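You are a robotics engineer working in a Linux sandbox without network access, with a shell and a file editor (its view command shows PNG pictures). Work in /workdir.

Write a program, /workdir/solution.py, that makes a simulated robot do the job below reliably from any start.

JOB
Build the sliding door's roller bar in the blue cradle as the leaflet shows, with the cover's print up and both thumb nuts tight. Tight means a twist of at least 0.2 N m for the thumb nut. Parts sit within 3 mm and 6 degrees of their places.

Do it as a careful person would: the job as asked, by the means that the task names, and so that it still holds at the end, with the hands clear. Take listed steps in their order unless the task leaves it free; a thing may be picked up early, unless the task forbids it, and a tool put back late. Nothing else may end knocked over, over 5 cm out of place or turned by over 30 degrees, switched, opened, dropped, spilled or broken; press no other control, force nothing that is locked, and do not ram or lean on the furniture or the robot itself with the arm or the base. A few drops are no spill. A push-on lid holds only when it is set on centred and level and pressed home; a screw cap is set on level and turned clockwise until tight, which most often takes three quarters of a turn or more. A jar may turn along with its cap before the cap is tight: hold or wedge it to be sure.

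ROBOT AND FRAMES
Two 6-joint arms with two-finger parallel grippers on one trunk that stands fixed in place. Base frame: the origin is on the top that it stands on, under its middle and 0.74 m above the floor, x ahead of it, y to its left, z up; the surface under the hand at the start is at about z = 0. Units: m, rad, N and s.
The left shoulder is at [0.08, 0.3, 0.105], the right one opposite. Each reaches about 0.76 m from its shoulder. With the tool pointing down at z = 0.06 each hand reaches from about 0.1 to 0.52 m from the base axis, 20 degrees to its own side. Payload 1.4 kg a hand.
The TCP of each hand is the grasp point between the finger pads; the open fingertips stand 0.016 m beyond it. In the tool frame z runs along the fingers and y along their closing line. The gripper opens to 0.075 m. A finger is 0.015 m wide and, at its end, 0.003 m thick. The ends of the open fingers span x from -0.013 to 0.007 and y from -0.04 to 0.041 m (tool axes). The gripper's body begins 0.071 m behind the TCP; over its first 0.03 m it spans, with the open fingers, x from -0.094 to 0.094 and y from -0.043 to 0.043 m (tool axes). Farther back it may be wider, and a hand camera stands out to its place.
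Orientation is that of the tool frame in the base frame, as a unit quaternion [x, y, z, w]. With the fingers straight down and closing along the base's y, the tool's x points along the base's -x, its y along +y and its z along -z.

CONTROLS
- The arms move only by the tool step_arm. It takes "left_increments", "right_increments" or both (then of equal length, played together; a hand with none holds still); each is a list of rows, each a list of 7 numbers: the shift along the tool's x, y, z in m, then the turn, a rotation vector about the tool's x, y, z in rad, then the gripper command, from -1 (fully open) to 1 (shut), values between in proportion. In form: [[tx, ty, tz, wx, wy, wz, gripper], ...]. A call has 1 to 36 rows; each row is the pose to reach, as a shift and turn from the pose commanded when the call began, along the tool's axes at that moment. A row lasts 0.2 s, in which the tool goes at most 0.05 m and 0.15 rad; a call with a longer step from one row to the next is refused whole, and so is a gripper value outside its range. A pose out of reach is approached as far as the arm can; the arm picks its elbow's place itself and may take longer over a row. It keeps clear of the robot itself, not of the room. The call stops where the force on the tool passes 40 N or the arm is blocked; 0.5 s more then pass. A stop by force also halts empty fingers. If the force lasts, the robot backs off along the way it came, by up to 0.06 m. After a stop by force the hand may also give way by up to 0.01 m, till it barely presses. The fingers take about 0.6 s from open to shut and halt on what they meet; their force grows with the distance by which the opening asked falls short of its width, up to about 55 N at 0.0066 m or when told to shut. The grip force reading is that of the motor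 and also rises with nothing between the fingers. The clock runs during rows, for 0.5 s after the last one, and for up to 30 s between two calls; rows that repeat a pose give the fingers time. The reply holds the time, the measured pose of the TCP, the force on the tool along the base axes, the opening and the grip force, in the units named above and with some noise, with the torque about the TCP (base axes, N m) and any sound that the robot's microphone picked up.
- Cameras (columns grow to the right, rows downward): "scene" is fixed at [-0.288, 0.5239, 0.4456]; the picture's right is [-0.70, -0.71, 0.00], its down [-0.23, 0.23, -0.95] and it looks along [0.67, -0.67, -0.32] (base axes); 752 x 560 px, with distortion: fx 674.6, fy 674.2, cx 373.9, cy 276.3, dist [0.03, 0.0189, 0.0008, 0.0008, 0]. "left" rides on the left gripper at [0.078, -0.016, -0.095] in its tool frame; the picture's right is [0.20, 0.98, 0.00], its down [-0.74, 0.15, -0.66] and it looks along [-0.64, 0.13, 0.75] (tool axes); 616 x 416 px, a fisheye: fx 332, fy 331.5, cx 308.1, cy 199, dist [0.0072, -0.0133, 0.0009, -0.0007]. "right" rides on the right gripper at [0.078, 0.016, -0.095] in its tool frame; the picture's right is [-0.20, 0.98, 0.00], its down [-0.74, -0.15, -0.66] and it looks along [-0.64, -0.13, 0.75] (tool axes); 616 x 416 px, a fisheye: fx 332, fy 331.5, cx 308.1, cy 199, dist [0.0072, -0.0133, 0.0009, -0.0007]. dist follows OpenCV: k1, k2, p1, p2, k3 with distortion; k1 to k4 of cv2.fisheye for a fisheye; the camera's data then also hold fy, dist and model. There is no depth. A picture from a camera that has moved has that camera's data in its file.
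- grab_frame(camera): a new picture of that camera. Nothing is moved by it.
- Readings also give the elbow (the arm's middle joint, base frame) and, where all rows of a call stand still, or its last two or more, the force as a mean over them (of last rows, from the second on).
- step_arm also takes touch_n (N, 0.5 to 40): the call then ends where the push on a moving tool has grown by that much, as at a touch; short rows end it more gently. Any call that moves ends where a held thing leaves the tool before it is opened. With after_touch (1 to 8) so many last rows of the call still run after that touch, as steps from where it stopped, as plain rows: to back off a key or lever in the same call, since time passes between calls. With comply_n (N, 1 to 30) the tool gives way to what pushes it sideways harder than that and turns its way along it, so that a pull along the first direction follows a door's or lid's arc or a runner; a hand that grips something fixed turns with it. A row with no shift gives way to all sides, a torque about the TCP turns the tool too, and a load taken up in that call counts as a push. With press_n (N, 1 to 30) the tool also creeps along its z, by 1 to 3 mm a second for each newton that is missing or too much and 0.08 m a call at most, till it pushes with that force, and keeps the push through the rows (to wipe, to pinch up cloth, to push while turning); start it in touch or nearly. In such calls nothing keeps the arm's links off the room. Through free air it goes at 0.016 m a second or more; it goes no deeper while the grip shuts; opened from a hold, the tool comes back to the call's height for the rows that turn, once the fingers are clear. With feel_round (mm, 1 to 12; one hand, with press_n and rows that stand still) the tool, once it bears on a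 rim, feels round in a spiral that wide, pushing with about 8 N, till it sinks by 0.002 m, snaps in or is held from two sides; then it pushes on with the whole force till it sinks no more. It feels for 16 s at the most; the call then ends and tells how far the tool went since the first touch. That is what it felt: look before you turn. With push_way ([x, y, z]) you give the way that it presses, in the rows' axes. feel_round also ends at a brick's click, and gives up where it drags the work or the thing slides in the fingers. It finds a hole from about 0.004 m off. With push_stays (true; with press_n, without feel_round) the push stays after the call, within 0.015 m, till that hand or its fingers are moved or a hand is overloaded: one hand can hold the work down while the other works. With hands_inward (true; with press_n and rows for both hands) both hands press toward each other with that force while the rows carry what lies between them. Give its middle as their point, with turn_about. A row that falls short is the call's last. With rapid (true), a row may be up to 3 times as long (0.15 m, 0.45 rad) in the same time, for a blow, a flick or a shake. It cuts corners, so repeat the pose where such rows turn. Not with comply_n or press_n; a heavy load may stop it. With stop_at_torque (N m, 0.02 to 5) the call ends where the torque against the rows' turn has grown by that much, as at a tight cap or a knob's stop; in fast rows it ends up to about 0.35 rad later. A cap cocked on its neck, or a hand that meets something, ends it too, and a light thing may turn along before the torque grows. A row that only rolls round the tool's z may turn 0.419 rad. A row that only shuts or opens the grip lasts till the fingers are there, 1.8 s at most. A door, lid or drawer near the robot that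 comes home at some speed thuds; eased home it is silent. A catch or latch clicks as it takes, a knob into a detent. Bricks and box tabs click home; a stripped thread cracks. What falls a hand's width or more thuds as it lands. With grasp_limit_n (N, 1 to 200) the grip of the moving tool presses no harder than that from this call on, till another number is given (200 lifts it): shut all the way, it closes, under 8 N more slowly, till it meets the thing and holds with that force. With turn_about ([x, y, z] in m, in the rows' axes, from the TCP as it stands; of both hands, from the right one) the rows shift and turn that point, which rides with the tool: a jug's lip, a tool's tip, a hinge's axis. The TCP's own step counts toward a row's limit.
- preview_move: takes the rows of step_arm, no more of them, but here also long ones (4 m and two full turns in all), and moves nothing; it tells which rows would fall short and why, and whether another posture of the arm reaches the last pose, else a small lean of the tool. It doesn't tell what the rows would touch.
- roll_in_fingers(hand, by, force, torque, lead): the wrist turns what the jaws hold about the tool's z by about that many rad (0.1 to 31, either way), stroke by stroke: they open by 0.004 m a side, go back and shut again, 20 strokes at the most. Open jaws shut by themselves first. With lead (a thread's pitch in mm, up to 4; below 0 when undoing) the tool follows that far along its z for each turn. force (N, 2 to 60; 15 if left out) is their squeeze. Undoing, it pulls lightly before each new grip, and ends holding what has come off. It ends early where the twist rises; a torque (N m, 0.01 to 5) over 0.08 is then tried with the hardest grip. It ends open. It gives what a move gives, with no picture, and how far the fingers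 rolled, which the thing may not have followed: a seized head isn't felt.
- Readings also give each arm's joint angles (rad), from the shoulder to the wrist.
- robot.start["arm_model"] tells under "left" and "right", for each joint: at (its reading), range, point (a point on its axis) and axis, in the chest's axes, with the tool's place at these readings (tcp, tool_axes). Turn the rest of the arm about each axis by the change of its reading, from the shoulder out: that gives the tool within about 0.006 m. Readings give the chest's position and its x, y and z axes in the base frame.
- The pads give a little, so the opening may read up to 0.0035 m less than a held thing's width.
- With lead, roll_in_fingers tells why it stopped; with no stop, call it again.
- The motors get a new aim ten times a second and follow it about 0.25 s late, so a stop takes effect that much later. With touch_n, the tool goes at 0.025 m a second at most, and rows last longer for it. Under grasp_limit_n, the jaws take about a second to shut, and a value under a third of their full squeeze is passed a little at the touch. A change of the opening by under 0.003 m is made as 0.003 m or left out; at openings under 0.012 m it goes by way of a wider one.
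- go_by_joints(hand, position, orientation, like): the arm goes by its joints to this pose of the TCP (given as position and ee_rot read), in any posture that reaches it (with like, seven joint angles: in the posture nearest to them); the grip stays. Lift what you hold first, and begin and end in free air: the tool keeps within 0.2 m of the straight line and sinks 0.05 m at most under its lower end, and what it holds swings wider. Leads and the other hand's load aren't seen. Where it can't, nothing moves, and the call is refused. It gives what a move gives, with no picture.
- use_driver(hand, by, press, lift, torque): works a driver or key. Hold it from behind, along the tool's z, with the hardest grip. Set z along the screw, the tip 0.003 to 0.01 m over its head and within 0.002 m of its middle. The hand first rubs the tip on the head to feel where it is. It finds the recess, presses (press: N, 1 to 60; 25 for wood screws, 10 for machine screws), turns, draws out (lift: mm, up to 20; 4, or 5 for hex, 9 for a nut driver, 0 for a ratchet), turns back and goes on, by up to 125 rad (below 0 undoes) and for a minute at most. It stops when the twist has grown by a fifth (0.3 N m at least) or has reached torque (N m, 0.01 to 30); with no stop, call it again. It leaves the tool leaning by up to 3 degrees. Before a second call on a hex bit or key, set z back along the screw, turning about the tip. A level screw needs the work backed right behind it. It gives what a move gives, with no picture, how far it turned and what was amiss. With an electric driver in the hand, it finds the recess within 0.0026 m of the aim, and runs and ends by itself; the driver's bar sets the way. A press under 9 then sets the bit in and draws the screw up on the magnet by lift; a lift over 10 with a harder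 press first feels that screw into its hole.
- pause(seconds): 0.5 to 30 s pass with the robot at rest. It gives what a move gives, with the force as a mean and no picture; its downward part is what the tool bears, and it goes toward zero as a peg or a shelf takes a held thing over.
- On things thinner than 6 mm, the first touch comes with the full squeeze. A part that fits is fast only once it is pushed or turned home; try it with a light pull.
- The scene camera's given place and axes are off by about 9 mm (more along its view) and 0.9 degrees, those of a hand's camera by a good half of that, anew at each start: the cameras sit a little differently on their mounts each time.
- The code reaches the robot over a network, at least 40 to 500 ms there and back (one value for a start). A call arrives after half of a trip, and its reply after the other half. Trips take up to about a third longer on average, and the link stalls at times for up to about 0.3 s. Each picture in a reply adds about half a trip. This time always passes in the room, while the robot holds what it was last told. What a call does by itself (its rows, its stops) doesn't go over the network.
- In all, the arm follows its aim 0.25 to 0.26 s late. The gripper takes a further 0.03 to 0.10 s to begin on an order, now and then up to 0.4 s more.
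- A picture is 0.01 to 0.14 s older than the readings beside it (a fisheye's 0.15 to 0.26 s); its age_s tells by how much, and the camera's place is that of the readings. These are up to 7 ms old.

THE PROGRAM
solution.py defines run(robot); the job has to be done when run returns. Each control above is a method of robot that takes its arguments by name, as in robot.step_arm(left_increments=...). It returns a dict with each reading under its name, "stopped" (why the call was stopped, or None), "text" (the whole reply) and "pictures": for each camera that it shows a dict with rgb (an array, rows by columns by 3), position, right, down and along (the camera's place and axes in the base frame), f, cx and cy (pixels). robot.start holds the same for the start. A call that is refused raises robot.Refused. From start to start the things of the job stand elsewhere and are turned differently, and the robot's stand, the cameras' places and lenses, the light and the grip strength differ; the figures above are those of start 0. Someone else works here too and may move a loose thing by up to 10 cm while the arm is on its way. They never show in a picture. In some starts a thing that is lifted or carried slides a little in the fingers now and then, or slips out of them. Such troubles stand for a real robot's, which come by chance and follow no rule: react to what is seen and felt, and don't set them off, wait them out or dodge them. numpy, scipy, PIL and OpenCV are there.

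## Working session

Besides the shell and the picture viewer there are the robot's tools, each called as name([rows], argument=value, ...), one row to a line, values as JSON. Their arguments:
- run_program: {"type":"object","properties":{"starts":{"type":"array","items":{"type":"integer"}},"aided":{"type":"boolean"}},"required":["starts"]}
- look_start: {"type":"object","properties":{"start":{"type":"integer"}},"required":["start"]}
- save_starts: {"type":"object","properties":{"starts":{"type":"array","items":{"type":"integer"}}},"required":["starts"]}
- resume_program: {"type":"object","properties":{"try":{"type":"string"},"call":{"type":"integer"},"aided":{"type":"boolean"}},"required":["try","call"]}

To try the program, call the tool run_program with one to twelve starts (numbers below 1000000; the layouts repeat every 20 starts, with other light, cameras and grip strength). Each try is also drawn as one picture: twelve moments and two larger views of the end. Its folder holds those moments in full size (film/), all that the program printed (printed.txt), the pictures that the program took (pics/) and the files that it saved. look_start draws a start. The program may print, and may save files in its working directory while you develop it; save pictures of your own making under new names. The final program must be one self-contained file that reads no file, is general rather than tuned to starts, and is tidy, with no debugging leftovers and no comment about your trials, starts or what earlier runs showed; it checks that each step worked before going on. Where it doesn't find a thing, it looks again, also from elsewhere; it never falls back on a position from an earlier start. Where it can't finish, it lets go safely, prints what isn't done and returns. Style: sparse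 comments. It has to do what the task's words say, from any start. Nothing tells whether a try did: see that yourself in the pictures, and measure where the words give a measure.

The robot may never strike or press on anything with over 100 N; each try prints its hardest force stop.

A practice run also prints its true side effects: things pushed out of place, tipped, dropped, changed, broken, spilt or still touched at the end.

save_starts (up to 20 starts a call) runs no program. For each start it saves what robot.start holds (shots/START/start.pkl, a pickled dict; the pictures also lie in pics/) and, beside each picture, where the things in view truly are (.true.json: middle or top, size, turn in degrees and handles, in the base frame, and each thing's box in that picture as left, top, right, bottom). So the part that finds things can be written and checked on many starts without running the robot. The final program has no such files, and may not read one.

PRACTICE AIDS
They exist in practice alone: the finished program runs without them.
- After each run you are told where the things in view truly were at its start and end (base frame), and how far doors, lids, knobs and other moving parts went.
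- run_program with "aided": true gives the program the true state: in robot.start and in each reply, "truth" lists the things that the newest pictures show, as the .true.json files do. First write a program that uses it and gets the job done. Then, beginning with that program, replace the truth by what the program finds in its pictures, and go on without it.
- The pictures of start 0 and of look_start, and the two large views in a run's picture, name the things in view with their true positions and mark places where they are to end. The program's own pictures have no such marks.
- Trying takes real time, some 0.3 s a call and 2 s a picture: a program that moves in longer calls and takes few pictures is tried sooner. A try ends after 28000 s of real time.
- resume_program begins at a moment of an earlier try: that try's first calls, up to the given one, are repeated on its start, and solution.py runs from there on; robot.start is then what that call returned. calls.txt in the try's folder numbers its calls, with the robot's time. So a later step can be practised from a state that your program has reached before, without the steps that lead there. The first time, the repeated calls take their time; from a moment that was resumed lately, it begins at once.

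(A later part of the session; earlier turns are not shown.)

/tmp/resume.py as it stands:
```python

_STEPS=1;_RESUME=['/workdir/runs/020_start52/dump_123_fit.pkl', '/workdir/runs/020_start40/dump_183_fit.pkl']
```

```bash
cd /workdir; cat src/h_room.py src/i_move.py
```

```text
# ---------------------------------------------------------------- keeping clear

FINE = 2 * MM
FLOOR = tuple(round(n * CELL / FINE) for n in CELLS.shape[:2])


def lattice(x, y, z, step):
    return grid(*[np.linspace(a, b, round((b - a) / step) + 1) for a, b in (x, y, z)]) * MM


FINGER = FINGERS[1].points[(FINGERS[1].points[:, 2] > -0.025) | (np.arange(len(FINGERS[1].points)) % 3 == 0)]
BODY = np.vstack([lattice((-75, -5), (-45, 45), (-90, -71), 15), lattice((-70, -6), (-32, 32), (-270, -110), 32)])
BULK = np.vstack([BODY, lattice((-94, -94), (-40, 40), (-200, -80), 20), lattice((0, 104), (-31, 31), (-107, -107), 15),
                  lattice((88, 88), (-31, 31), (-123, -91), 15)])
SLEEVE = ring(45, -35, sides=8)
TRUNK = np.maximum(0.12 * (norm(CELLS) < 0.05),
                   (0.17 - 2.8 * CELLS[..., 0]) * (abs(CELLS - (-0.1, 0, 0)) < (0.125, 0.028, 1)).all(2))


def finger_points(opening):
    half = FINGER + Y * np.asarray(opening)[..., None, None] / 2
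    return np.concatenate([half, half * [1, -1, 1]], -2)


def fine_cell(points):
    index = np.clip((points[..., :2] - CELLS[0, 0, :2] + CELL / 2) / FINE, 0, np.array(FLOOR) - 1).astype(int)
    return index[..., 0], index[..., 1]


def widened(heights, by):
    size = 2 * round(by / FINE) + 1
    return cv2.dilate(heights, cv2.getStructuringElement(cv2.MORPH_ELLIPSE, (size, size)))


class Room:
    """Height maps of what one arm has to keep clear of, with three margins."""

    def __init__(self, scene, arm, without=(), parked=False):
        self.arm = arm
        other, = set(scene.arms) - {arm}
        q = other.park if parked else other.q
        links = other.chain.joints(q)[1]
        hard, clutter = scene.terrain()
        for points, margin in (apply(other.hand_at(q), BULK), 0.035), (np.linspace(links[:-1], links[1:], 12), 0.06):
            taken = np.zeros(CELLS.shape[:2])
            taken[cell_of(points)] = 0.6
            hard = np.maximum(hard, spread_out(taken, margin))
        for foot in arm.chain.foot, other.chain.foot:
            for heights, half in (hard, (0.032, 0.102)), (clutter, (0.042, 0.107)):
                np.maximum(heights, 0.085 * (abs(CELLS - foot)[..., :2] < half).all(2), heights)
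        hard, self.fence = np.maximum(hard, TRUNK).astype(np.float32), scene.fence()
        hard, clutter = (cv2.resize(heights, FLOOR[::-1]) for heights in (hard, clutter))
        for thing in scene.things:
            if thing not in without and not thing.holder:
                points = apply(thing.pose, thing.shape.top)
                np.maximum.at(hard, fine_cell(points), points[:, 2].astype(np.float32))
        self.tight = widened(hard, 2 * MM)
        self.easy = widened(np.maximum(hard, clutter), 4 * MM)
        self.wide = widened(self.easy, 8 * MM)

    @staticmethod
    def over(heights, points):
        return (points[..., 2] - heights[fine_cell(points)]).min(-1)

    def gap(self, heights, poses, points):
        return self.over(heights, apply(poses, points))

    def bulk(self, q):
        """Points about the hand, the wrist and the forearm, for each posture."""
        links = self.arm.chain.joints(q)[1]
        sleeve = np.concatenate([links[:, 2:5], links[:, 2:4].mean(1)[:, None]], 1)[:, :, None] + SLEEVE
        return np.concatenate([apply(self.arm.hand_at(q), BULK), sleeve.reshape(len(q), -1, 3)], 1)

    def inside(self, points):
        """How far the points keep within the table's edges."""
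        return -(points[..., :2] @ self.fence[:, :2].T + self.fence[:, 2]).max((-1, -2))

    def airy(self, q):
        """Which postures are well clear of everything."""
        points = np.concatenate([self.bulk(q), apply(self.arm.hand_at(q), finger_points(OPEN)[::7])], 1)
        return (self.over(self.wide, points) > 0.02) & (self.inside(points) > 0.02) & (self.elbow_room(q, OPEN) > 0)

    def slack(self, hand, width):
        """How much wider than a thing the fingers may open at this pose, up to 35 mm."""
        slacks = np.arange(5, 36) * MM
        own = self.elbow_room(self.arm.posture(hand)[None], width + slacks)
        blocked = np.minimum(self.gap(self.tight, hand, finger_points(width + slacks)), own) < 0
        return slacks[~np.maximum.accumulate(blocked)].max(initial=5 * MM)

    def opening(self, hand, width):
        """The opening that keeps about as far from a thing as from its neighbours."""
        return width + np.clip(0.6 * self.slack(hand, width), 5 * MM, 13 * MM)

    def elbow_room(self, q, opening):
        """How much nearer the hand may come to its own upper arm."""
        _, links, tools = self.arm.chain.joints(q)
        upper, least = links[:, 2:3] - links[:, 1:2], np.inf
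        for points, radius in ((BODY[::2], 0.068), (apply(self.arm.camera, [-0.016 * Z]), 0.06),
                               (finger_points(opening)[..., ::7, :], 0.05)):
            points = apply(tools, points) - links[:, 1:2]
            share = np.clip((points * upper).sum(-1) / (upper * upper).sum(-1), 0, 1)
            least = np.minimum(least, norm(points - share[..., None] * upper).min(-1) - radius)
        return least

    def headroom(self, q, opening):
        """Room for the arm and its load: above the wide map, above the tight one, and within the table's edges."""
        arm, points = self.arm, finger_points(opening)[::2]
        if arm.held:
            outline = np.vstack([arm.held.shape.points, arm.held.shape.face * [1, 1, 0]])
            points = np.vstack([points, apply(arm.held.pose, outline - 0.08 * norm(outline)[:, None] * Z)])
        points = np.concatenate([self.bulk(q), apply(arm.hand_at(q), points)], 1)
        own = 0.015 + 3 * self.elbow_room(q, opening)
        return np.minimum([self.over(self.wide, points), self.over(self.tight, points), self.inside(points[:, ::3])], own)

    def rate(self, poses, grips, widths, lift):
        """For each grip: the least cost of holding a thing so at one of these poses, and that tool pose."""
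        arm, hands = self.arm, poses[:, None] @ grips
        outward = 0.01 * unit((poses[0, :3, 3] - arm.chain.foot) * [1, 1, 0])
        q = arm.posture(np.array([shifted(hands, by) for by in (0, Z * (lift + 0.014), outward)]))
        margin = arm.chain.margin(q).min(0)
        costs, at = np.full(margin.shape, np.inf), np.nonzero(margin > 0.04)
        if len(at[0]):
            low, high, fingers = q[0][at], q[1][at], apply(hands[at], finger_points(widths[at[1]]))
            bulk = self.bulk(low)
            body = np.minimum(self.over(self.easy, bulk) - 3 * MM, self.over(self.wide, self.bulk(high)) - 0.014)
            tight, easy = (np.minimum(self.over(heights, fingers), body) for heights in (self.tight, self.easy))
            own = np.minimum(*[self.elbow_room(postures, widths[at[1]]) for postures in (low, high)])
            costs[at] = (np.where(np.minimum(tight, own) > 0, 0, np.inf) + 3 * np.clip(-easy / (4 * MM), 0, 1)
                         + 4 * np.clip(1 - own / 0.02, 0, 1) + 4 * np.clip(1 - self.inside(bulk[:, ::3]) / 0.02, 0, 1)
                         + 0.1 / margin[at] + 0.2 * low[:, 5] ** 2 + 0.15 * norm(low - arm.q) ** 0.5)
        return costs.min(0), hands[costs.argmin(0), range(len(grips))]

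    def lifted(self, q, by):
        chain = self.arm.chain
        tool = chain.tool(q)
        up = chain.solve(shifted(tool, Z * by))
        if np.isnan(up).any():
            up = q - np.eye(6)[1] * by / norm(tool[:3, 3] - chain.foot)
        return np.clip(up, *(chain.limits + [0.04, -0.04]).T)

    def detours(self, start, goal):
        """Ways from one posture to another: ever higher, then drawn in, then at random."""
        chain, random = self.arm.chain, np.random.default_rng(0)
        heights = chain.tool(np.array([start, goal]))[:, 2, 3]
        tucked = chain.solve(frame(chain.foot + (0.17, 0, 0.13), DOWN))
        plain = [(pull, height, 0) for pull in (0, 0.4, 0.7, 1) for height in np.arange(0, 0.15, 0.015)]
        for pull, height, stray in plain + list(np.c_[random.uniform(0, (1, 0.12), (400, 2)), np.linspace(0.3, 1, 400)]):
            ends = [self.lifted(q, max(heights.min() + height - z, 0)) for q, z in zip((start, goal), heights)]
            inner = np.array([q + pull * (tucked - q) * [0, 1, 1, 1, 1, 0] for q in ends])
            inner += stray * random.normal(0, (0.35, 0.15, 0.2, 0.2, 0, 0.8), (2, 6))
            yield np.array([start, ends[0], *np.clip(inner, *(chain.limits + [0.04, -0.04]).T), ends[1], goal])

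    def route(self, goal, opening):
        """Postures that lead to the goal; None if there is no way."""
        start, chain = self.arm.q, self.arm.chain
        (first, last), tight, inside = self.headroom(np.array([start, goal]), opening) - 2 * MM
        for corners in self.detours(start, goal) if tight[1] > -0.015 else ():
            way = along(chain, corners, 0.008)
            gone = progress(chain, way)
            wide = np.minimum(first + 0.5 * np.maximum(gone - 0.02, 0), last + 0.5 * np.maximum(gone[-1] - gone - 0.02, 0))
            least = np.array(np.broadcast_arrays(np.minimum(wide, 0.012), min(*tight, 0), min(*inside - 0.01, 0.01)))
            if all((self.headroom(way[::step], opening) >= least[:, ::step]).all() for step in (8, 1)):
                return corners


def progress(chain, postures):
    """Way covered at each posture, in metres, with turns counted in."""
    tools = chain.tool(postures)
    steps = np.maximum(norm(np.diff(tools[:, :3, 3], axis=0)), 0.25 * norm(np.diff(postures, axis=0)))
    return np.r_[0, np.cumsum(steps + 1e-9)]


def along(chain, corners, step, ease=0.0):
    """Postures spaced along the way through the corners, closer at its ends if eased."""
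    dense = np.vstack([np.linspace(corners[:-1], corners[1:], 8, axis=1).reshape(-1, 6)])
    way = progress(chain, dense)
    share = np.linspace(0, 1, int(way[-1] / step * (1 + ease / 2)) + 2 + int(3 * ease))
    share += ease * (share ** 2 * (3 - 2 * share) - share)
    return np.array([np.interp(share * way[-1], way, joint) for joint in dense.T]).T


# ---------------------------------------------------------------- grips

PITCHES = np.array([-44, -37, -29, -20, -10, 0, 10, 18, 25, 31, 36, 41, 45, 49]) * DEG
# Where a kind is held: x, y, turn of the closing line, width, height of the fingertips, cost.
HOLDS = {
    "bush": [(0, 0, 0, 14, 5.8, 0)],
    "wheel": [(0, 0, 0, 36, 1.8, 0)],
    "spacer": [(0, 0, 0, 14, 4, 0)],
    "nut": [(0, 0, 0, 26, 4.5, 0)],
    "buffer": [(0, 0, 0, 38, 4, 0), (0, 0, 90, 22, 4, 0)],
    "guide": [(0, 0, 90, 32, 4, 0), (0, -9, 0, 44, 3, 2)],
    "plate": [(0, 0, 0, 4, 6, 0), (0, 0, 90, 16, 6, 4)],
    "cover": [(x, 0, 0, 46, z, abs(x) / 12 + (z > 0)) for x in (0, -20, 20, -40, 40, -60, 60) for z in (-3, 0.9)],
}


class Grips:
    """All tool poses in which a kind may be held, in the thing's frame."""

    def __init__(self, kind):
        shape, rows = SHAPES[kind], []
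        for x, y, turn, width, tips, cost in HOLDS[kind]:
            for yaw, pitch in grid((turn * DEG, (turn + 180) * DEG)[:1 + (shape.turns == 1)], PITCHES):
                axes = spin(Z, yaw) @ spin(Y, -pitch) @ DOWN
                place = np.array([x, y, 0]) * MM - axes @ PAD
                place[2] = tips * MM - (FINGER @ axes[2]).min()
                body = apply(frame(place, axes), BULK)
                above = (abs(body - shape.middle)[:, :2] < shape.size[:2] / 2).all(1)
                if (body[above, 2] > shape.size[2] - 5 * MM).all():
                    rows.append((frame(place, axes), width * MM, pitch, cost))
        self.poses, self.widths, self.pitches, self.costs = map(np.array, zip(*rows))


def rake_pose(pitch, roll):
    """The tool with its shut fingertips just behind and below an edge at the origin, to pull along -x."""
    axes, depth = spin(Y, -pitch) @ DOWN @ spin(Z, roll), 4.5 * MM
    tip = np.array([0.6, -2.9 * np.sign(axes[2, 1]), 16]) * MM
    return frame((3 * MM + depth * np.tan(pitch + 8 * DEG), 0, -depth) - axes @ tip, axes)


GRIPS = {kind: Grips(kind) for kind in HOLDS}
RAKES = np.array([rake_pose(*angles) for angles in grid((40, 46, 52, 58, 63), (-90, 90)) * DEG])


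# ---------------------------------------------------------------- moving and looking

BACK_OFF = np.array([0.010, 0.018, 0.018, 0.018, 0.012, 0.012])
# Where the hand stands to look about: distance from the arm's foot, height, outward lean and roll in degrees.
OUTLOOKS = [(0.16, 0.14, -3), (0.23, 0.19, 15), (0.24, 0.25, 35), (0.36, 0.21, 22), (0.45, 0.17, 28),
            (0.18, 0.13, -5, 100), (0.18, 0.13, -5, -100)]


class Mover:
    """Moves the arms by way of their joint angles, making up for friction, and takes pictures."""

    def __init__(self, robot):
        self.robot = robot
        self.arms = [Arm(robot.start, side) for side in ("left", "right")]
        self.scene = Scene(self.arms)
        self.unsure, self.view = set(self.arms), None

    def call(self, name, **arguments):
        reply = getattr(self.robot, name)(**arguments)
        for arm in self.arms:
            arm.read(reply)
        return reply

    def sync(self, arm):
        """Makes the commanded pose a known one again."""
        if arm in self.unsure:
            tool = arm.chain.tool(arm.q)
            arm.aim = arm.q
            with contextlib.suppress(self.robot.Refused):
                self.call("go_by_joints", hand=arm.side, position=tool[:3, 3].tolist(),
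                          orientation=Rotation.from_matrix(tool[:3, :3]).as_quat().tolist(),
                          like=np.insert(arm.q, 2, 0).tolist())
                self.unsure.discard(arm)

    def send(self, arm, aims, **options):
        """Plays the commanded postures; gives the reason if it was stopped."""
        steps = [arm.aim]
        for aim in aims:
            move = offset(inv(arm.chain.tool(steps[-1])) @ arm.chain.tool(aim))
            steps += list(np.linspace(steps[-1], aim, 2 + int(max(norm(move[:3]) / 0.046, norm(move[3:]) / 0.138)))[1:])
        for first in range(0, len(steps) - 1, 36):
            part = np.array(steps[first:first + 37])
            tools = arm.chain.tool(part)
            rows = [[*offset(pose).tolist(), arm.grip] for pose in inv(tools[0]) @ tools[1:]]
            reply = self.call("step_arm", **{arm.side + "_increments": rows}, **options)
            arm.aim = part[-1]
            if reply["stopped"] or "reach" in reply["text"]:
                self.unsure = set(self.arms)
                dense = along(arm.chain, part, MM)
                nearest = dense[norm(arm.chain.tool(dense)[:, :3, 3] - arm.chain.tool(arm.q)[:3, 3]).argmin()]
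                arm.aim = nearest if "row's line" in reply["text"] else arm.q
                return reply["stopped"] or "out of reach"

    def follow(self, arm, postures, **options):
        """Leads each joint by what it lags, so that the readings pass through the postures."""
        aims = []
        for last, q in zip([arm.q, *postures], postures):
            arm.ways = np.where(abs(q - last) > 1e-4, q > last, arm.ways)
            aims.append(q + arm.lags[arm.ways, range(6)])
        return self.send(arm, aims + [aims[-1]] * 2, **options)

    def set_fingers(self, arm, opening, squeeze=200):
        arm.grip = float(np.clip(1 - 2 * opening / OPEN, -1, 1))
        self.send(arm, [arm.aim] * 2, grasp_limit_n=squeeze)

    def preset(self, arm, opening):
        """Narrows the fingers at once, or has them widen during the next move."""
        if opening < arm.width - 3 * MM:
            self.sync(arm)
            self.set_fingers(arm, opening)
        arm.grip = float(max(1 - 2 * opening / OPEN, -1))

    def trace(self, arm, hands, **options):
        """Takes the tool through these poses; gives the reason if it was stopped."""
        self.sync(arm)
        ways = (np.gradient(arm.posture(hands), axis=0) > 0).astype(int)
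        return self.follow(arm, arm.posture(hands, -arm.lags[ways, range(6)])[1:], **options)

    def relax(self, arm):
        """Takes the push off what the hand bears on."""
        self.sync(arm)
        self.send(arm, [arm.q + arm.lags.mean(0)] * 2)

    def way_to(self, arm, goal):
        self.sync(arm)
        corners = Room(self.scene, arm).route(goal, max(arm.width, OPEN * (1 - arm.grip) / 2))
        return None if corners is None else along(arm.chain, corners, 0.025 if arm.held else 0.032, 0.7)[1:]

    def travel(self, arm, goal):
        way = self.way_to(arm, goal)
        return way is not None and not self.follow(arm, way)

    @staticmethod
    def descent(arm, hand, rise):
        """Postures of a last stretch from above, in which every joint keeps to one way."""
        back = arm.posture(shifted(hand, Z * rise)) - arm.posture(hand)
        ways = (back < 0.003).astype(int)
        ways[1:4] = back[1:4] < 0
        goal = arm.posture(hand, -arm.lags[ways, range(6)])
        extra = np.where(ways, -1, 1) * np.maximum(abs(back), BACK_OFF) - back
        share = np.array([1, 1, 0.85, 0.65, 0.47, 0.32, 0.2, 0.11, 0.04, 0])[:, None]
        return goal + share * back + share ** 2 * extra

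    def arrive(self, arm, hand, rise=0.012, afar=False):
        """Comes down on a pose to within a millimetre or so, and learns the joints' lag."""
        self.sync(arm)
        last = self.descent(arm, hand, rise)
        if arm.chain.margin(last).min() < 0:
            return False
        way = self.way_to(arm, last[0]) if afar else along(arm.chain, np.array([arm.q, last[0]]), 0.012)[1:]
        if way is None or self.follow(arm, [*way, *last[1:]]):
            return False
        arm.lags[arm.ways, range(6)] += 0.8 * np.clip(last[-1] - arm.q, -0.01, 0.01)
        arm.lags = np.clip(arm.lags, LAGS - 0.018, LAGS + 0.018)
        if abs(last[-1] - arm.q).max() > 0.02:
            self.unsure.add(arm)
        return True

    def rise(self, arm, by):
        """Straight up, out of a grip or a seat."""
        hands = shifted(arm.hand(), Z * np.linspace(0, by, 3 + int(by / 0.006))[:, None] ** 1.3 / by ** 0.3)
        postures = arm.posture(hands)
        postures += arm.q - postures[0]
        postures = postures[arm.chain.margin(postures) > 0]
        return len(postures) > 1 and not self.follow(arm, postures[1:])

    def picture(self, arm):
        return View(self.robot.grab_frame(camera=arm.side)["pictures"][arm.side], arm)

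    def look(self, arm):
        self.view = self.picture(arm)
        self.view.classify()
        return self.scene.absorb(self.view)

    @staticmethod
    def outlook(arm, heading, reach, height, lean, roll=0):
        turned = frame(arm.chain.foot, spin(Z, heading * DEG * arm.inward))
        return arm.chain.solve(turned @ frame((reach, 0, height), spin(Y, -lean * DEG) @ DOWN @ spin(Z, roll * DEG)))

    def first_look(self):
        """Each arm draws in and looks over the middle of the table, which also shows up its errors."""
        views = []
        for arm in self.arms:
            self.sync(arm)
            drawn_in = np.r_[arm.q[0], self.outlook(arm, 0, 0.2, 0.15, 5)[1:]]
            self.follow(arm, along(arm.chain, np.array([arm.q, drawn_in]), 0.03, 0.7)[1:])
        for arm in self.arms:
            for k, (heading, level) in enumerate([(12, 0), (12, 1), (12, 2), (55, 2), (55, 1), (55, 0), (30, 1), (5, 0)]):
                goal = self.outlook(arm, heading, *OUTLOOKS[level])
                goal[4:] += np.array([0.1 * (level == 1), 0.5]) * (-1) ** k
                self.follow(arm, along(arm.chain, np.array([arm.q, goal]), 0.03, 0.7)[1:])
                views.append(self.picture(arm))
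        self.scene.settle_in(views)
        self.scene.find_long()
        self.choose_parks()

    def make_way(self, arm):
        """Parks the other arm."""
        other, = set(self.arms) - {arm}
        if norm(other.park - other.q) > 0.1 and not self.travel(other, other.park) and other in self.unsure:
            other.headings = other.headings[1:] or other.headings
            self.choose_parks()

    def choose_parks(self):
        """Each arm parks drawn in, turned as far outward as there is room for."""
        for arm in self.arms:
            options = np.array([self.outlook(arm, heading, 0.16, 0.14, 0) for heading in arm.headings])
            free = np.r_[Room(self.scene, arm).airy(options)[:-1], True].argmax()
            arm.park, arm.headings = options[free], arm.headings[free:]

    def search(self, done, wanted, most=30):
        """Looks about, where most of the wanted ground shows, until done() holds."""
        if done():
            return True
        wanted, options = wanted[::4, ::4].copy(), []
        for arm, heading, level in itertools.product(self.arms, range(-110, 111, 20), OUTLOOKS):
            q = self.outlook(arm, heading, *level)
            seen = apply(inv(arm.hand_at(q) @ arm.mount()), CELLS[::4, ::4])
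            clear = cv2.erode(np.uint8(self.scene.lens[arm].colour_at(seen) != HIDDEN), np.ones((3, 3)))
            options.append((arm, q, clear * np.clip((0.65 - norm(seen)) / 0.3, 0, 1)))
        while not done() and most:
            rooms = {arm: Room(self.scene, arm, parked=True) for arm in self.arms}
            free = [(arm, q, clear) for arm, q, clear in options if rooms[arm].airy(q[None])[0]]
            best = max(free, key=lambda o: (o[2] * wanted).sum() / (3 + norm(o[1] - o[0].q)), default=None)
            if best is None or (best[2] * wanted).sum() < 0.5:
                break
            arm, q, clear = best
            options = [option for option in options if option[1] is not q]
            arm.grip = arm.grip if arm.held else -1.0
            if not Room(self.scene, arm).airy(q[None])[0] or abs(arm.hand_at(q)[1, 3]) < 0.15:
                self.make_way(arm)
            if self.travel(arm, q):
                self.look(arm)
                self.scene.find_long()
                wanted *= 1 - 0.8 * clear
                most -= 1
        return done()
```

```bash
cd /workdir; cat src/j_job.py; cat dev/x_debug.py dev/mk.sh
```

```text
# ---------------------------------------------------------------- the job

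class Step:
    """A part's place on its base, and how far above it the part first meets what takes it (mm)."""

    def __init__(self, kind, at, z, entry, base="plate"):
        self.kind, self.base, self.seat, self.entry = kind, base, flat(*np.r_[at, z] * MM), entry * MM


STEPS = ([Step("plate", (0, 0), SADDLE, 7, "cradle")] + [Step("bush", at, 4, 21) for at in AXLES]
         + [Step("wheel", at, 6, 13) for at in AXLES] + [Step("spacer", at, 4, 32) for at in STUDS]
         + [Step("guide", (0, 0), 4, 11)] + [Step("buffer", at, 4, 11) for at in TONGUES]
         + [Step("cover", (0, 0), 20, 16)] + [Step("nut", at, 30, 6) for at in STUDS])
HOVER, RAKE_HOVER = 0.035, 0.016
THREAD = 6 * MM
TWIST = 0.33
WIDE, NARROW = 9 * MM, 5 * MM
# Ways in which a thing may slide between the fingers: along the tool's x and z, and turned about the closing line.
SLIDING = grid(np.arange(-16, 17, 2) * MM, np.arange(-12, 13, 2) * MM, np.arange(-40, 41, 8) * DEG)
SLIDES = frame(PAD + SLIDING[:, :2] @ [X, Z], spin(Y, SLIDING[:, 2])) @ frame(-PAD)
NEAR_SLIDES = np.isin(np.round(abs(SLIDING[:, :2]).max(1) + norm(SLIDING[:, :2]), 4), (0, 0.008)) & (abs(SLIDING[:, 2]) < 0.45)
# A plan with a grip number below zero rakes the thing to the spot.
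Plan = collections.namedtuple("Plan", "cost thing arm grip hand spot")


class Builder(Mover):

    def goal(self, step):
        return self.scene.all(step.base)[0].pose @ step.seat

    def loose(self, kind):
        return [thing for thing in self.scene.all(kind) if not (thing.fitted or thing.holder or thing.given_up)]

    def unexplored(self, kind=None):
        """How much each cell of the table is worth a look: if it is little seen, or has shown this kind's colour."""
        reach, votes = np.min([norm(CELLS - arm.chain.foot) for arm in self.arms], 0), self.scene.votes
        cradles = self.scene.all("cradle")
        if not cradles:
            return 1.0 * (reach < 0.6)
        along_it, behind = np.moveaxis(apply(inv(cradles[0].pose), CELLS), 2, 0)[:2]
        worth = 0.1 + 0.3 ** votes.sum(2)
        if kind:
            hints = (votes[..., SHAPES[kind].colour] > 0.25 * votes.sum(2)) & (self.scene.terrain()[0] == 0)
            worth += 2 * spread_out(hints, 0.015)
        return (reach < 0.8) * (abs(along_it) < 0.65) * (abs(behind) < 0.35) * worth

    def survey(self):
        def complete():
            return all(len(self.scene.all(kind)) >= sum(step.kind == kind for step in STEPS) for kind in HOLDS)

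        self.first_look()
        self.search(lambda: self.scene.all("cradle"), self.unexplored())
        self.search(complete, self.unexplored(), 6)
        self.choose_parks()

    def free_spots(self, room, thing):
        """Poses on the bare table, among the job's things, with room around them."""
        shape, votes = thing.shape, self.scene.votes
        known = np.array([t.pose[:2, 3] for t in self.scene.things if t.sightings > 1 or t.kind in LONG])
        hull = ConvexHull(np.vstack([known, *[arm.chain.foot[:2] for arm in self.arms]])).equations
        bare = (votes[..., TABLE] > 0.7 * votes.sum(2)) & ((CELLS[..., :2] @ hull[:, :2].T + hull[:, 2]).max(2) < 0.03)
        places = CELLS[::5, ::5][bare[::5, ::5]]
        yaws = np.arange(0, 360 / shape.turns, 30) * DEG if shape.turns else np.zeros(1)
        poses = frame(places[:, None], spin(Z, yaws)).reshape(-1, 4, 4)
        half = shape.size / MM / 2 + 6
        under = lattice((-half[0], half[0]), (-half[1], half[1]), (0, 0), 12) + shape.middle * [1, 1, 0]
        return poses[(room.gap(room.wide, poses, under) >= 0) & bare[cell_of(apply(poses, under))].all(1)]

    def rakes(self, thing, arm):
        """Plans to hook the shut fingertips behind a thing's top and draw it to where it is easier to take."""
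        room, top = Room(self.scene, arm, [thing], True), thing.shape.top
        for at in np.array(AXLES if thing.kind == "plate" else [(0, 0)]) * MM:
            crown = top[norm(top[:, :2] - at) < 0.025]
            crown = apply(thing.pose, crown[crown[:, 2] > crown[:, 2].max() - MM])
            middle = crown.mean(0)
            for heading, length in itertools.product(range(0, 360, 15), (0.035, 0.07, 0.11)):
                axes, way = spin(Z, heading * DEG), -1 - heading // 30
                pull = -axes[:, 0] * length
                spot = shifted(thing.pose, pull)
                gain = [min(abs(norm(pose[:3, 3] - a.chain.foot) - 0.35) for a in self.arms) for pose in (thing.pose, spot)]
                if pull @ (middle - thing.pose[:3, 3]) < -1e-4 or gain[1] > max(gain[0] - 0.025, 0.15):
                    continue
                hook = frame(middle + axes[:, 0] * ((crown - middle) @ axes[:, 0]).max(), axes)
                costs = np.mean([room.rate(shifted(hook, share * pull)[None], RAKES, np.zeros(len(RAKES)), RAKE_HOVER * (share == 0))[0]
                                 for share in (0, 0.33, 0.67, 1)], 0)
                swept = apply(shifted(thing.pose, np.linspace(0.2, 1, 5)[:, None] * pull), thing.shape.face)
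                costs += 9 + 20 * gain[1] + 20 * (room.tight[fine_cell(swept)] > 0).mean() + 3 * thing.setbacks[arm, way]
                yield Plan(costs.min(), thing, arm, way, hook @ RAKES[costs.argmin()], spot)

    def plan(self, step):
        """The cheapest way on: straight to the seat, or to a spot on the table for a new grip."""
        grips, spins = GRIPS[step.kind], SHAPES[step.kind].spins
        astray = [t for t in self.loose(step.kind) if norm((t.pose - self.goal(step))[:2, 3]) < 0.025]
        lean, rooms = (grips.pitches / 0.5) ** 2, {arm: Room(self.scene, arm, astray, True) for arm in self.arms}
        seating = {arm: room.rate(self.goal(step) @ spins, grips.poses, grips.widths + NARROW, step.entry + 0.016)[0]
                   + 4 * lean + grips.costs for arm, room in rooms.items()}

        def taking(room, pose):
            costs, hands = room.rate(pose @ spins, grips.poses, grips.widths + WIDE, HOVER)
            return costs + 0.7 * lean + grips.costs, hands

        def best(costs, thing, arm, hands, spot=None):
            return Plan(costs.min(), thing, arm, costs.argmin(), hands[costs.argmin()], spot)

        takes = []
        for thing, arm in itertools.product(astray or self.loose(step.kind), self.arms):
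            costs, hands = taking(Room(self.scene, arm, [thing], True), thing.pose)
            costs += [3 / (1 + thing.sightings) + 2 * thing.setbacks[arm, k] + 1.5 * thing.setbacks[arm] for k in range(len(costs))]
            takes.append((costs, thing, arm, hands))
        plans = [best(costs + seating[arm], thing, arm, hands) for costs, thing, arm, hands in takes]
        costs, thing, arm, hands = min(takes, key=lambda take: take[0].min())
        second = min(self.arms, key=lambda a: seating[a].min())
        if costs.min() > 9 and step.kind != "cover":
            plans += [rake for _, thing, arm, _ in takes for rake in self.rakes(thing, arm)]
        if min(plan.cost for plan in plans) > costs.min() + seating[second].min() + 4:
            spots = self.free_spots(rooms[arm], thing)
            awkward = sum((norm(spots[:, :3, 3] - a.chain.foot) - 0.33) ** 2 for a in (arm, second))
            awkward += 0.1 * norm(spots[:, :3, 3] - thing.pose[:3, 3]) ** 2
            for spot in spots[np.argsort(awkward)[:30]]:
                there = rooms[arm].rate(spot @ spins, grips.poses, grips.widths + WIDE, HOVER)[0]
                onward = (taking(rooms[second], spot)[0] + seating[second]).min()
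                plans.append(best(costs + there + onward + 2, thing, arm, hands, spot))
        return min(plans, key=lambda plan: plan.cost)

    def grasp(self, plan):
        _, thing, arm, k, hand, _ = plan
        width, grip = GRIPS[thing.kind].widths[k], inv(thing.pose) @ hand
        opening = Room(self.scene, arm, [thing]).opening(hand, width)
        self.preset(arm, opening)
        for _ in range(3):
            arrived = self.arrive(arm, hand, 0.018)
            if not arrived or norm((arm.hand() - hand)[:3, 3]) < 2 * MM:
                break
        if arrived:
            self.set_fingers(arm, 0)
        if arrived and -4 * MM < arm.width - width < 2.5 * MM and arm.width > MM:
            self.scene.hand_over(thing, arm, True)
            self.scene.squeeze(thing, grip)
            self.scene.views = []
            arm.holding = width, arm.width
        else:
            self.set_fingers(arm, opening)
        self.rise(arm, 0.025)
        return arm.held

    def rake(self, plan):
        _, thing, arm, _, hand, spot = plan
        if self.arrive(arm, hand):
            share = np.linspace(-0.15, 1, 30)[:, None]
            way = np.maximum(share, 0) * (spot - thing.pose)[:3, 3] - np.minimum(1 + share / 0.15, 1) * Z * 4.5 * MM
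            self.trace(arm, shifted(hand, way), touch_n=20)
            thing.pose = shifted(thing.pose, (arm.hand() - hand)[:3, 3] * [1, 1, 0])
        self.rise(arm, HOVER)
        self.scene.loosen(thing, [0.01, 0.01, 0, 0, 0, 0.3 * (thing.shape.turns > 0)])
        self.scene.views = []
        if thing.kind in LONG:
            self.scene.lose(thing)
        self.look(arm)

    def watch(self, arm):
        """Looks, and follows the held thing if it has slid in the fingers. False if it is gone."""
        thing, before = arm.held, arm.held.pose
        if abs(arm.width - arm.holding[1]) < 2.5 * MM:
            self.scene.loosen(thing, [0.5 * MM, 0, 0.5 * MM, 0, 0.02, 0])
            share = self.look(arm).get(thing, 1)
            if share < 0.7 or norm((thing.pose - before)[:3, 3]) > 1.2 * MM:
                starts = [*(SLIDES[NEAR_SLIDES] @ before), *self.scene.likeliest(self.view, thing, SLIDES @ before)]
                share = self.scene.refind(self.view, thing, [thing.pose, *starts], [3 * MM, MM / 3, 3 * MM, 0.02, 0.1, 0.03])
                self.note("refound", offset(thing.pose @ inv(before)), share)
            return True
        self.scene.hand_over(thing, arm, False)
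        self.scene.lose(thing)
        return False

    def let_go(self, arm):
        thing = arm.held
        self.scene.hand_over(thing, arm, False)
        self.set_fingers(arm, Room(self.scene, arm, [thing]).opening(arm.hand(), arm.holding[0]))
        self.scene.views = []
        self.rise(arm, HOVER)
        self.sync(arm)
        self.set_fingers(arm, arm.holding[0] + max(Room(self.scene, arm).slack(arm.hand(), arm.holding[0]) - 5 * MM, 5 * MM))

    def bring(self, arm, goal, lift):
        """Carries the held thing to above its goal, and sets it right again if it has slid on the way."""
        thing = arm.held
        for _ in range(3):
            grip, width = inv(thing.pose)[None], np.array([arm.holding[0] + NARROW])
            cost, hand = Room(self.scene, arm).rate(goal @ thing.shape.spins, grip, width, lift)
            arrived = np.isfinite(cost[0]) and self.arrive(arm, shifted(hand[0], Z * lift), afar=True)
            if not (self.watch(arm) and arrived):
                return False
            if (abs(offset(grip[0] @ thing.pose)) < [5 * MM] * 3 + [0.15] * 3).all():
                break
        return True

    def set_down(self, arm, spot):
        thing = arm.held
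        if self.bring(arm, spot, 0.02) and self.lower(arm, spot, 8):
            self.relax(arm)
            self.let_go(arm)
            self.scene.forget(thing)
            thing.pose = flat(*thing.pose[:2, 3], 0, yaw_of(thing.pose))
            self.scene.add(thing, UPRIGHT + [3 * MM, 3 * MM, 0, 0, 0, 0.03 * (thing.shape.turns > 0)])
            self.look(arm)

    def put_aside(self, arm):
        """Frees the hand at the nearest free spot or, failing that, on what lies under it."""
        spots = self.free_spots(Room(self.scene, arm), arm.held)
        for spot in spots[np.argsort(norm((spots - arm.held.placed())[:, :2, 3]) + norm(spots[:, :3, 3] - arm.chain.foot) / 2)[:40]]:
            if arm.held:
                self.set_down(arm, spot)
        if arm.held and self.watch(arm):
            thing = arm.held
            self.lower(arm, shifted(thing.placed(), -Z * thing.placed()[2, 3]))
            self.relax(arm)
            self.let_go(arm)
            self.scene.lose(thing)

    def lower(self, arm, goal, force=12):
        """Takes the held thing straight down to beyond the goal, or until it meets that much force."""
        thing = arm.held
        heights = np.arange((thing.placed() - goal)[2, 3] - MM, -0.4 * MM * force, -1.5 * MM)
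        hands = shifted(goal, Z * heights[:, None]) @ thing.turn_at(goal) @ inv(thing.pose)
        postures = arm.posture(hands, arm.q - arm.aim)
        if len(postures) and arm.chain.margin(postures).min() > 0:
            self.follow(arm, postures, touch_n=force)
            return True

    def line_up(self, arm, step):
        thing = arm.held
        for _ in range(3):
            goal = self.goal(step)
            arrived = self.arrive(arm, shifted(goal, Z * (step.entry + 3 * MM)) @ thing.turn_at(goal) @ inv(thing.pose))
            if not (self.watch(arm) and arrived):
                return False
            miss = thing.miss(self.goal(step))
            self.note("hover", miss)
            if norm(miss[:2]) + thing.shape.radius * abs(miss[5]) / 2 < 1.1 * MM:
                break
        return True

    def insert(self, arm, step):
        thing = arm.held
        if not self.bring(arm, self.goal(step), step.entry + 0.016):
            return False
        for _ in range(4):
            if not self.line_up(arm, step):
                return False
            self.lower(arm, self.goal(step))
            self.note("down", thing.miss(self.goal(step)))
            if step.kind in SMALL and 1.5 * MM < thing.miss(self.goal(step))[2] < step.entry - 3 * MM:
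                self.sync(arm)
                self.lower(arm, self.goal(step), 28)
                self.note("pressed", thing.miss(self.goal(step)))
            self.relax(arm)
            if not self.watch(arm):
                return False
            height = thing.miss(self.goal(step))[2]
            self.note("looked", thing.miss(self.goal(step)))
            if height < 2 * MM:
                self.let_go(arm)
                return self.check(arm, thing, step)
            self.rise(arm, max(step.entry + 0.008 - height, 0.006))
        return False

    def stroke(self, arm, nut, grip):
        """Tool poses on a nut, over as wide a clockwise turn as there is room for."""
        heading = np.arctan2(*(nut.pose[:3, 3] - arm.chain.foot)[1::-1])
        hands = frame(nut.pose[:3, 3], spin(Z, heading - np.linspace(-2, 2, 34))) @ GRIPS["nut"].poses[grip]
        postures, room = arm.posture(hands), Room(self.scene, arm, [nut], True)
        free = arm.chain.margin(np.array([postures, arm.posture(shifted(hands, Z * 0.012))])).min(0) > 0.04
        free &= (room.gap(room.wide, hands, BULK) > 0) & (room.elbow_room(postures, 0.04) > 0)
        runs = np.nonzero(np.diff(np.r_[0, free, 0]))[0].reshape(-1, 2)
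        return hands[slice(*max(runs, key=np.diff, default=(0, 0)))]

    def follow_nut(self, arm, nut, grip):
        self.scene.loosen(nut, [0, 0, MM, 0, 0, 0])
        self.look(arm)
        return self.stroke(arm, nut, grip)

    def tighten(self, nut, step):
        """Runs a nut down with a light grip, then draws it up slowly with the full one until it twice holds."""
        pitches = GRIPS["nut"].pitches
        arm, grip = max(itertools.product(self.arms, np.nonzero(abs(pitches) < 0.6)[0]), key=lambda way: (
            len(self.stroke(way[0], nut, way[1])) - 25 * abs(pitches[way[1]]) - 30 * norm(nut.pose[:3, 3] - way[0].chain.foot)))
        hands, opening, stops = self.stroke(arm, nut, grip), GRIPS["nut"].widths[0] + 0.012, 0
        if len(hands) < 10:
            return False
        self.make_way(arm)
        self.preset(arm, opening)
        hand, place = hands[arm.chain.margin(arm.posture(shifted(hands, Z * 0.02))).argmax()], nut.pose[:3, 3]
        if not self.arrive(arm, shifted(hand, Z * 0.02), afar=True):
            return False
        hands = self.follow_nut(arm, nut, grip)
        self.arrive(arm, shifted(hand, nut.pose[:3, 3] - place))
        for _ in range(5 + 450 // len(hands)):
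            self.trace(arm, hands[max(np.argmax(hands[:, :3, 0] @ arm.hand()[:3, 0]), 1)::-1])
            hands = self.follow_nut(arm, nut, grip)
            self.note("nut", np.r_[nut.miss(self.goal(step))[:3], (arm.hand() - hands[0])[:3, 3] * DEG * 1000], len(hands))
            if norm((arm.hand() - hands[0])[:3, 3] * [1, 1, 0.6]) > 1.8 * MM and not self.arrive(arm, hands[0]):
                break
            self.set_fingers(arm, 0, 200 if stops else 20)
            slowly = frame(nut.pose[:3, 3], spin(Z, np.arange(34) * -0.03)) @ shifted(hands[0], -nut.pose[:3, 3])
            turning = slowly if stops else hands
            turning = shifted(turning, -Z * np.linspace(0, 1.5 * MM, len(turning))[:, None])
            stopped = self.trace(arm, turning, stop_at_torque=TWIST if stops else 0.12)
            stops = stops + 1 if "torque" in (stopped or "") else 0
            self.relax(arm)
            self.set_fingers(arm, opening)
            if stops == 3:
                break
        self.rise(arm, HOVER)
        self.follow_nut(arm, nut, grip)
        self.note("tight", nut.miss(self.goal(step)))
        return stops == 3 and nut.miss(self.goal(step))[2] < 3 * MM - THREAD

    def check(self, arm, thing, step):
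        """Looks whether a part sits in its place."""
        scene, base, turning = self.scene, self.scene.all(step.base)[0], MM / thing.shape.radius
        seat = step.seat @ thing.turn_at(self.goal(step))
        scene.loosen(thing, [0.02] * 3 + [0.5, 0.5, 0.5 * (thing.shape.turns > 0)])
        scene.tie(thing, base, seat, [0.6 * MM, 0.6 * MM, 2 * MM, 0.03, turning, turning])
        thing.fitted = True
        share = self.look(arm).get(thing, 0)
        if share < 0.7:
            tilts = [np.eye(3)] + [spin(axis, min(0.25, 2 * MM / size)) for axis, size in zip((X, -X, Y, -Y), thing.shape.size[[1, 1, 0, 0]] / 3)]
            starts = [shifted(base.pose @ seat, Z * z) @ frame(axes=tilt) for z in np.arange(0, step.entry + MM, 4 * MM) for tilt in tilts]
            share = scene.refind(self.view, thing, starts, [2 * MM, 2 * MM, 2 * MM, 0.1, 2 * turning, 2 * turning * (thing.shape.turns > 0)])
        miss = thing.miss(self.goal(step))
        self.note("released", miss, share)
        thing.fitted = share > 0.55 and norm(miss[:3]) < 2.2 * MM and norm(miss[3:]) < (3 if step.kind in LONG else 5) * DEG
        if thing.fitted:
            scene.tie(thing, base, seat, [0.3 * MM] * 3 + [0.003, 0.2 * turning, 0.5 * turning])
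        elif share < 0.55:
            scene.lose(thing)
        return thing.fitted

    def note(self, *what):
        pass

    def sight(self, arm, thing):
        """Takes a close look at a thing that is about to be taken. False if it isn't there."""
        self.scene.loosen(thing, [MM, MM, 0, 0, 0, 0.02 * (thing.shape.turns > 0)])
        share = self.look(arm).get(thing, 0)
        if share < 0.7 and thing in self.scene.things:
            three = np.array([0, -1, 1])
            if thing.kind in LONG:
                starts = [thing.pose @ nudge([0, *way, 0, 0]) for way in grid(4 * MM * three, 4 * MM * three, 0.1 * three)]
                spread = [3 * MM, 3 * MM, 3 * MM, 0.08, 0.02, 0.02]
            else:
                starts = shifted(thing.pose, grid(three, three, [0]) * 7 * MM)
                spread = UPRIGHT + [4 * MM, 4 * MM, 0, 0, 0, 0.2 * (thing.shape.turns > 0)]
            share = self.scene.refind(self.view, thing, starts, spread)
        if share < 0.58 and thing in self.scene.things:
            self.scene.lose(thing)
        return share >= 0.58

    def fit(self, step):
        ready = None
        for _ in range(24):
            if not self.search(lambda: self.loose(step.kind), self.unexplored(step.kind)):
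                return False
            plan = self.plan(step)
            cost, thing, arm, k, hand, spot = plan
            if np.isinf(cost):
                thing.given_up = True
                continue
            hover = shifted(hand, Z * (RAKE_HOVER if k < 0 else HOVER))
            away = offset(inv(hover) @ arm.hand())
            if ready != (arm, thing) or norm(away[:3]) > 0.012 or norm(away[3:]) > 0.3:
                self.make_way(arm)
                width = GRIPS[step.kind].widths[max(k, 0)]
                self.preset(arm, 0 if k < 0 else width + max(Room(self.scene, arm).slack(hover, width) - 5 * MM, 5 * MM))
                if self.arrive(arm, hover, afar=True):
                    ready = (arm, thing) if self.sight(arm, thing) else None
                else:
                    thing.setbacks.update([arm, (arm, k)])
                continue
            ready = None
            if k < 0:
                thing.setbacks = collections.Counter({(arm, k): thing.setbacks[arm, k] + 1})
                self.rake(plan)
            elif not self.grasp(plan):
                thing.setbacks.update([arm, (arm, k)])
            elif spot is not None:
                self.set_down(arm, spot)
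            elif self.insert(arm, step):
                return step.kind != "nut" or self.tighten(thing, step)
            if arm.held:
                thing.setbacks.update([arm, (arm, k)])
                self.put_aside(arm)
        return False

    def build(self, steps):
        for k, step in enumerate(steps):
            if not self.fit(step):
                print("Not done:", ", ".join(step.kind for step in steps[k:]))
                break
        for arm in self.arms:
            self.travel(arm, arm.park)


def run(robot):
    builder = Builder(robot)
    builder.survey()
    builder.build(STEPS)


import pickle, os, time, traceback, functools
np.set_printoptions(precision=1,suppress=True,linewidth=220)
_U=np.r_[[1e3]*3,[1/DEG]*3]; _F=None; _S=dict(depth=0,pic=dict(left=0,right=0),calls=0,t=0,truth={},snaps=[])
def _log(*a):
    global _F
    _F=_F or open('log.txt','w',buffering=1); print('  '*_S['depth']+' '.join(str(x) for x in a),file=_F)
def _fmt(x):
    if isinstance(x,Arm): return x.side[0].upper()
    if isinstance(x,Thing): return '%s%s'%(x.kind,'(held)' if x.holder else (x.pose[:3,3]*1e3).round().astype(int))
    if isinstance(x,Step): return '%s@%s'%(x.kind,(x.seat[:2,3]*1e3).round().astype(int))
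    if isinstance(x,np.ndarray) and x.shape==(4,4): return 'T%s'%(x[:3,3]*1e3).round().astype(int)
    if isinstance(x,np.ndarray): return str(x.round(2).tolist()) if x.size<=6 else 'arr'
    if isinstance(x,(float,np.floating)): return '%.3g'%x
    if isinstance(x,list) and len(x)>5: return ''
    if isinstance(x,(tuple,list)): return '('+' '.join(_fmt(y) for y in x[:8])+')'
    if isinstance(x,dict):
        a=_S['arm']; near=sorted(x,key=lambda t:norm((t.pose if t.holder else inv(a.hand())@t.pose)[:3,3])-t.shape.radius/2-(t.holder is not None))[:3]
        return '{'+' '.join('%s:%.2f'%(k.kind,x[k]) for k in near)+'}'
    return 'fn' if callable(x) else '' if isinstance(x,View) else str(x)
class _Rec:
    def __init__(s,robot): s.r=robot; s.start=robot.start; s.Refused=robot.Refused; s.log=[('start',{},s.slim(robot.start))]
    def slim(s,d):
        d=dict(d); d['pictures']={k:{a:b for a,b in p.items() if a!='rgb'} for k,p in (d.get('pictures') or {}).items()}; return d
    def __getattr__(s,name):
        def f(**kw):
            try: d=getattr(s.r,name)(**kw)
            except s.Refused as e: _log('REFUSED',name,e); raise
            s.log.append((name,kw,s.slim(d))); _S['calls']+=1; _S['t']=d.get('time',_S['t'])
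            if name=='grab_frame': _S['pic'][kw['camera']]+=1; _S['truth']=d.get('truth') or []
            opts={k:v for k,v in kw.items() if 'increments' not in k and k!='push_way'}
            if name not in('grab_frame','go_by_joints') and (d['stopped'] or set(opts)-{'touch_n','grasp_limit_n','stop_at_torque'} or 'reach' in d['text'] or 'sound' in d['text']):
                side='left' if 'left_increments' in kw or kw.get('hand')=='left' else 'right'
                _log('#%d'%_S['calls'],name,opts,'F',d[side+'_wrist_force'],'T',d[side+'_ft_torque'][2],'w',d[side+'_grip_width'],'|',' / '.join(l for l in d['text'].split('\n') if not l.startswith(('left_','right_','chest','time','left joints','right joints')))[:400])
            return d
        return f
def _wrap(cls,name,nest=True,after=None):
    f=getattr(cls,name)
    def g(self,*a,**kw):
        head='%s %s'%(name,' '.join([_fmt(x) for x in a]+['%s=%s'%(k,_fmt(v)) for k,v in kw.items()]))
        if nest: _log('[%d #%d] %s'%(_S['t'],_S['calls'],head)); _S['depth']+=1
        try: r=f(self,*a,**kw)
        finally: _S['depth']-=nest
        extra=after(self,r,*a) if after else ''
        _log(*(['  ->',_fmt(r),extra] if nest else [head,'->',_fmt(r),extra])); return r
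    setattr(cls,name,g)
_absorb=Scene.absorb
def _snap(self,view):
    v=copy.copy(view); v.rgb=v.colours=None; v.blobs=[]; st=(v,self.arms,self.things,self.cov.astype(np.float32))
    pickle.dump((_S['calls'],view.arm.side,_S['pic'][view.arm.side],pickle.dumps(_plain(st))),_S.setdefault('sf',None) or _S.__setitem__('sf',open('snaps.pkl','wb')) or _S['sf']); _S['sf'].flush()
    _S['arm']=view.arm; before=view.arm.hand_at(view.q,view.slack); T={t:t.pose.copy() for t in self.things}; r=_absorb(self,view)
    _S['jump']=offset(inv(before)@view.arm.hand_at(view.q,view.slack))*_U; _S['new']=[_fmt(t) for t in self.things if t not in T]; _S['gone']=[_fmt(t) for t in T if t not in self.things]
    h=view.arm.held; _S['slid']=(np.kron(np.eye(2),h.pose[:3,:3])@offset(inv(T[h])@h.pose))*_U if h in T else ''
    return r
def _plain(st):
    v,arms,things,cov=st
    return dict(view={k:x for k,x in vars(v).items() if k!='arm'},arms=[{k:x for k,x in vars(a).items() if k not in('held','chain')} for a in arms],cov=cov,
                things=[dict({k:x for k,x in vars(t).items() if k not in('shape','holder','step','setbacks')},holder=t.holder and t.holder.side) for t in things])
Scene.absorb=_snap
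_wrap(Mover,'look',False,lambda s,r,a:'#%d jump %s'%(_S['calls'],_S['jump'])+''.join(' %s %s'%(k,_S[k]) for k in('slid','new','gone') if len(_S[k])))
_wrap(Mover,'arrive',False,lambda s,r,a,h,*_:'miss %s'%(np.r_[a.hand()[:3,3]-h[:3,3],offset(inv(h)@a.hand())[3:]]*_U))
_wrap(Mover,'travel',False); _wrap(Scene,'refind',False)
_wrap(Builder,'plan',False,lambda s,r,st:'pitch %d lean %d'%(round(-np.arcsin(r.hand[2,0])/DEG),round(np.arcsin(r.hand[2,1])/DEG))+('' if r.grip<0 else ' width %d'%(GRIPS[st.kind].widths[r[3]]*1e3)))
for _n in _NESTED if '_NESTED' in dir() else ('survey','fit','grasp','insert','set_down','put_aside','tighten','rake'): _wrap(Builder,_n,True,(lambda s,r,p:'width %.1f'%(p.arm.width*1e3)) if _n=='grasp' else None)
Builder.note=lambda s,w,e,*a:_log(w,e*_U,*[_fmt(x) for x in a])
class _P(pickle.Pickler):
    def persistent_id(s,o):
        if isinstance(o,type) and globals().get(o.__name__) is o: return 'class '+o.__name__
        if isinstance(o,Shape): return [k for k,v in SHAPES.items() if v is o][0]
        if isinstance(o,_Rec): return 'robot'
        if isinstance(o,np.ndarray) and o.ndim==3 and o.dtype==np.uint8: return 'rgb'
def _dump(b,tag,*a):
    _S['dumps']=_S.get('dumps',0)+(tag!='fit')
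    if _S['dumps']<8 or tag=='fit':
        with open('dump_%d_%s.pkl'%(_S['calls'],tag),'wb') as f: _P(f).dump((b,a))
def _on(cls,name,bad):
    f=getattr(cls,name)
    def g(self,*a,**kw):
        r=f(self,*a,**kw)
        if bad(r): _dump(self,name,*a)
        return r
    setattr(cls,name,g)
_on(Mover,'arrive',lambda r:not r); _on(Builder,'plan',lambda r:r.cost>12)
_fit=Builder.fit
def _fit2(self,step):
    _dump(self,'fit',STEPS.index(step)); return _fit(self,step)
Builder.fit=_fit2
class _L(pickle.Unpickler):
    def persistent_load(s,k): return globals()[k[6:]] if k.startswith('class ') else SHAPES.get(k)
_run=run
if '_RESUME' in dir():
    def _run(R):
        f,=[f for f in _RESUME if np.allclose(_L(open(f,'rb')).load()[0].arms[1].q,np.array(R.start['right_joint angles'])[ACTIVE],atol=0.004)
            and np.allclose(_L(open(f,'rb')).load()[0].arms[0].q,np.array(R.start['left_joint angles'])[ACTIVE],atol=0.004)]
        b,(k,)=_L(open(f,'rb')).load(); b.robot=R; [vars(t).setdefault('given_up',False) for t in b.scene.things]; [vars(a).setdefault('headings',[-50,-30,-15,0,12]) for a in b.arms]; _log('resumed',f); b.build(STEPS[k:k+_STEPS])
def run(robot):
    R=_Rec(robot); t=time.process_time()
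    try: _run(R)
    except Exception: _log(traceback.format_exc()); print(traceback.format_exc()[-600:])
    print('calls',_S['calls'],'pics',sum(_S['pic'].values()),'sim',round(_S['t']),'cpu',round(time.process_time()-t)); pickle.dump(R.log,open('log.pkl','wb'))
#!/bin/bash
# mk.sh [dump files to resume from] : build solution.py with the debug harness
cd /workdir
if [ $# -gt 0 ]; then python3 -c "
import sys,os; print('\n_STEPS=%s;_RESUME=%r'%(os.environ.get('N',99),[os.path.abspath(f) for f in sys.argv[1:]]))" "$@" > /tmp/resume.py; python3 dev/build.py /tmp/resume.py dev/x_debug.py; else python3 dev/build.py dev/x_debug.py; fi
python3 -m py_compile solution.py
```

```bash
cd /workdir; dev/mk.sh; cp -r src /tmp/src_028; cat dev/br.sh dev/tl.sh; df -h /workdir | tail -1; du -sh runs; ls runs | tail -15
```

```text
#!/bin/bash
# br.sh run [from] [n]: brief log (no looks, no working arrivals)
grep -v "^ *\(arrive\|travel\).*-> True\|^ *-> \(True\|None\) $" runs/$1/log.txt | grep -v "^ *look [LR] .*[]0-9]$" | sed 's/^ *//; s/  */ /g; s/\[ /[/g; s/ -> / >/; s/stopped in row//; s/the force on the tool changed by as much.*/touch/; s/step_arm//' | tail -n ${2:-+1} | head -${3:-40} | cut -c1-${4:-150}
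#!/bin/bash
# tl.sh run [n] : tail of the log without the arrivals that worked
grep -v "^ *\(arrive\|travel\).*-> True" runs/$1/log.txt | tail -${2:-25} | cut -c1-${3:-210}
/dev/vda        252G  5.8G   76G   8% /
4.1G	runs
022_start57
023_start52
024_start10
025_start52
026_start40
027_start41
027_start47
027_start48
027_start49
027_start51
027_start54
027_start55
027_start56
027_start58
027_start59
```

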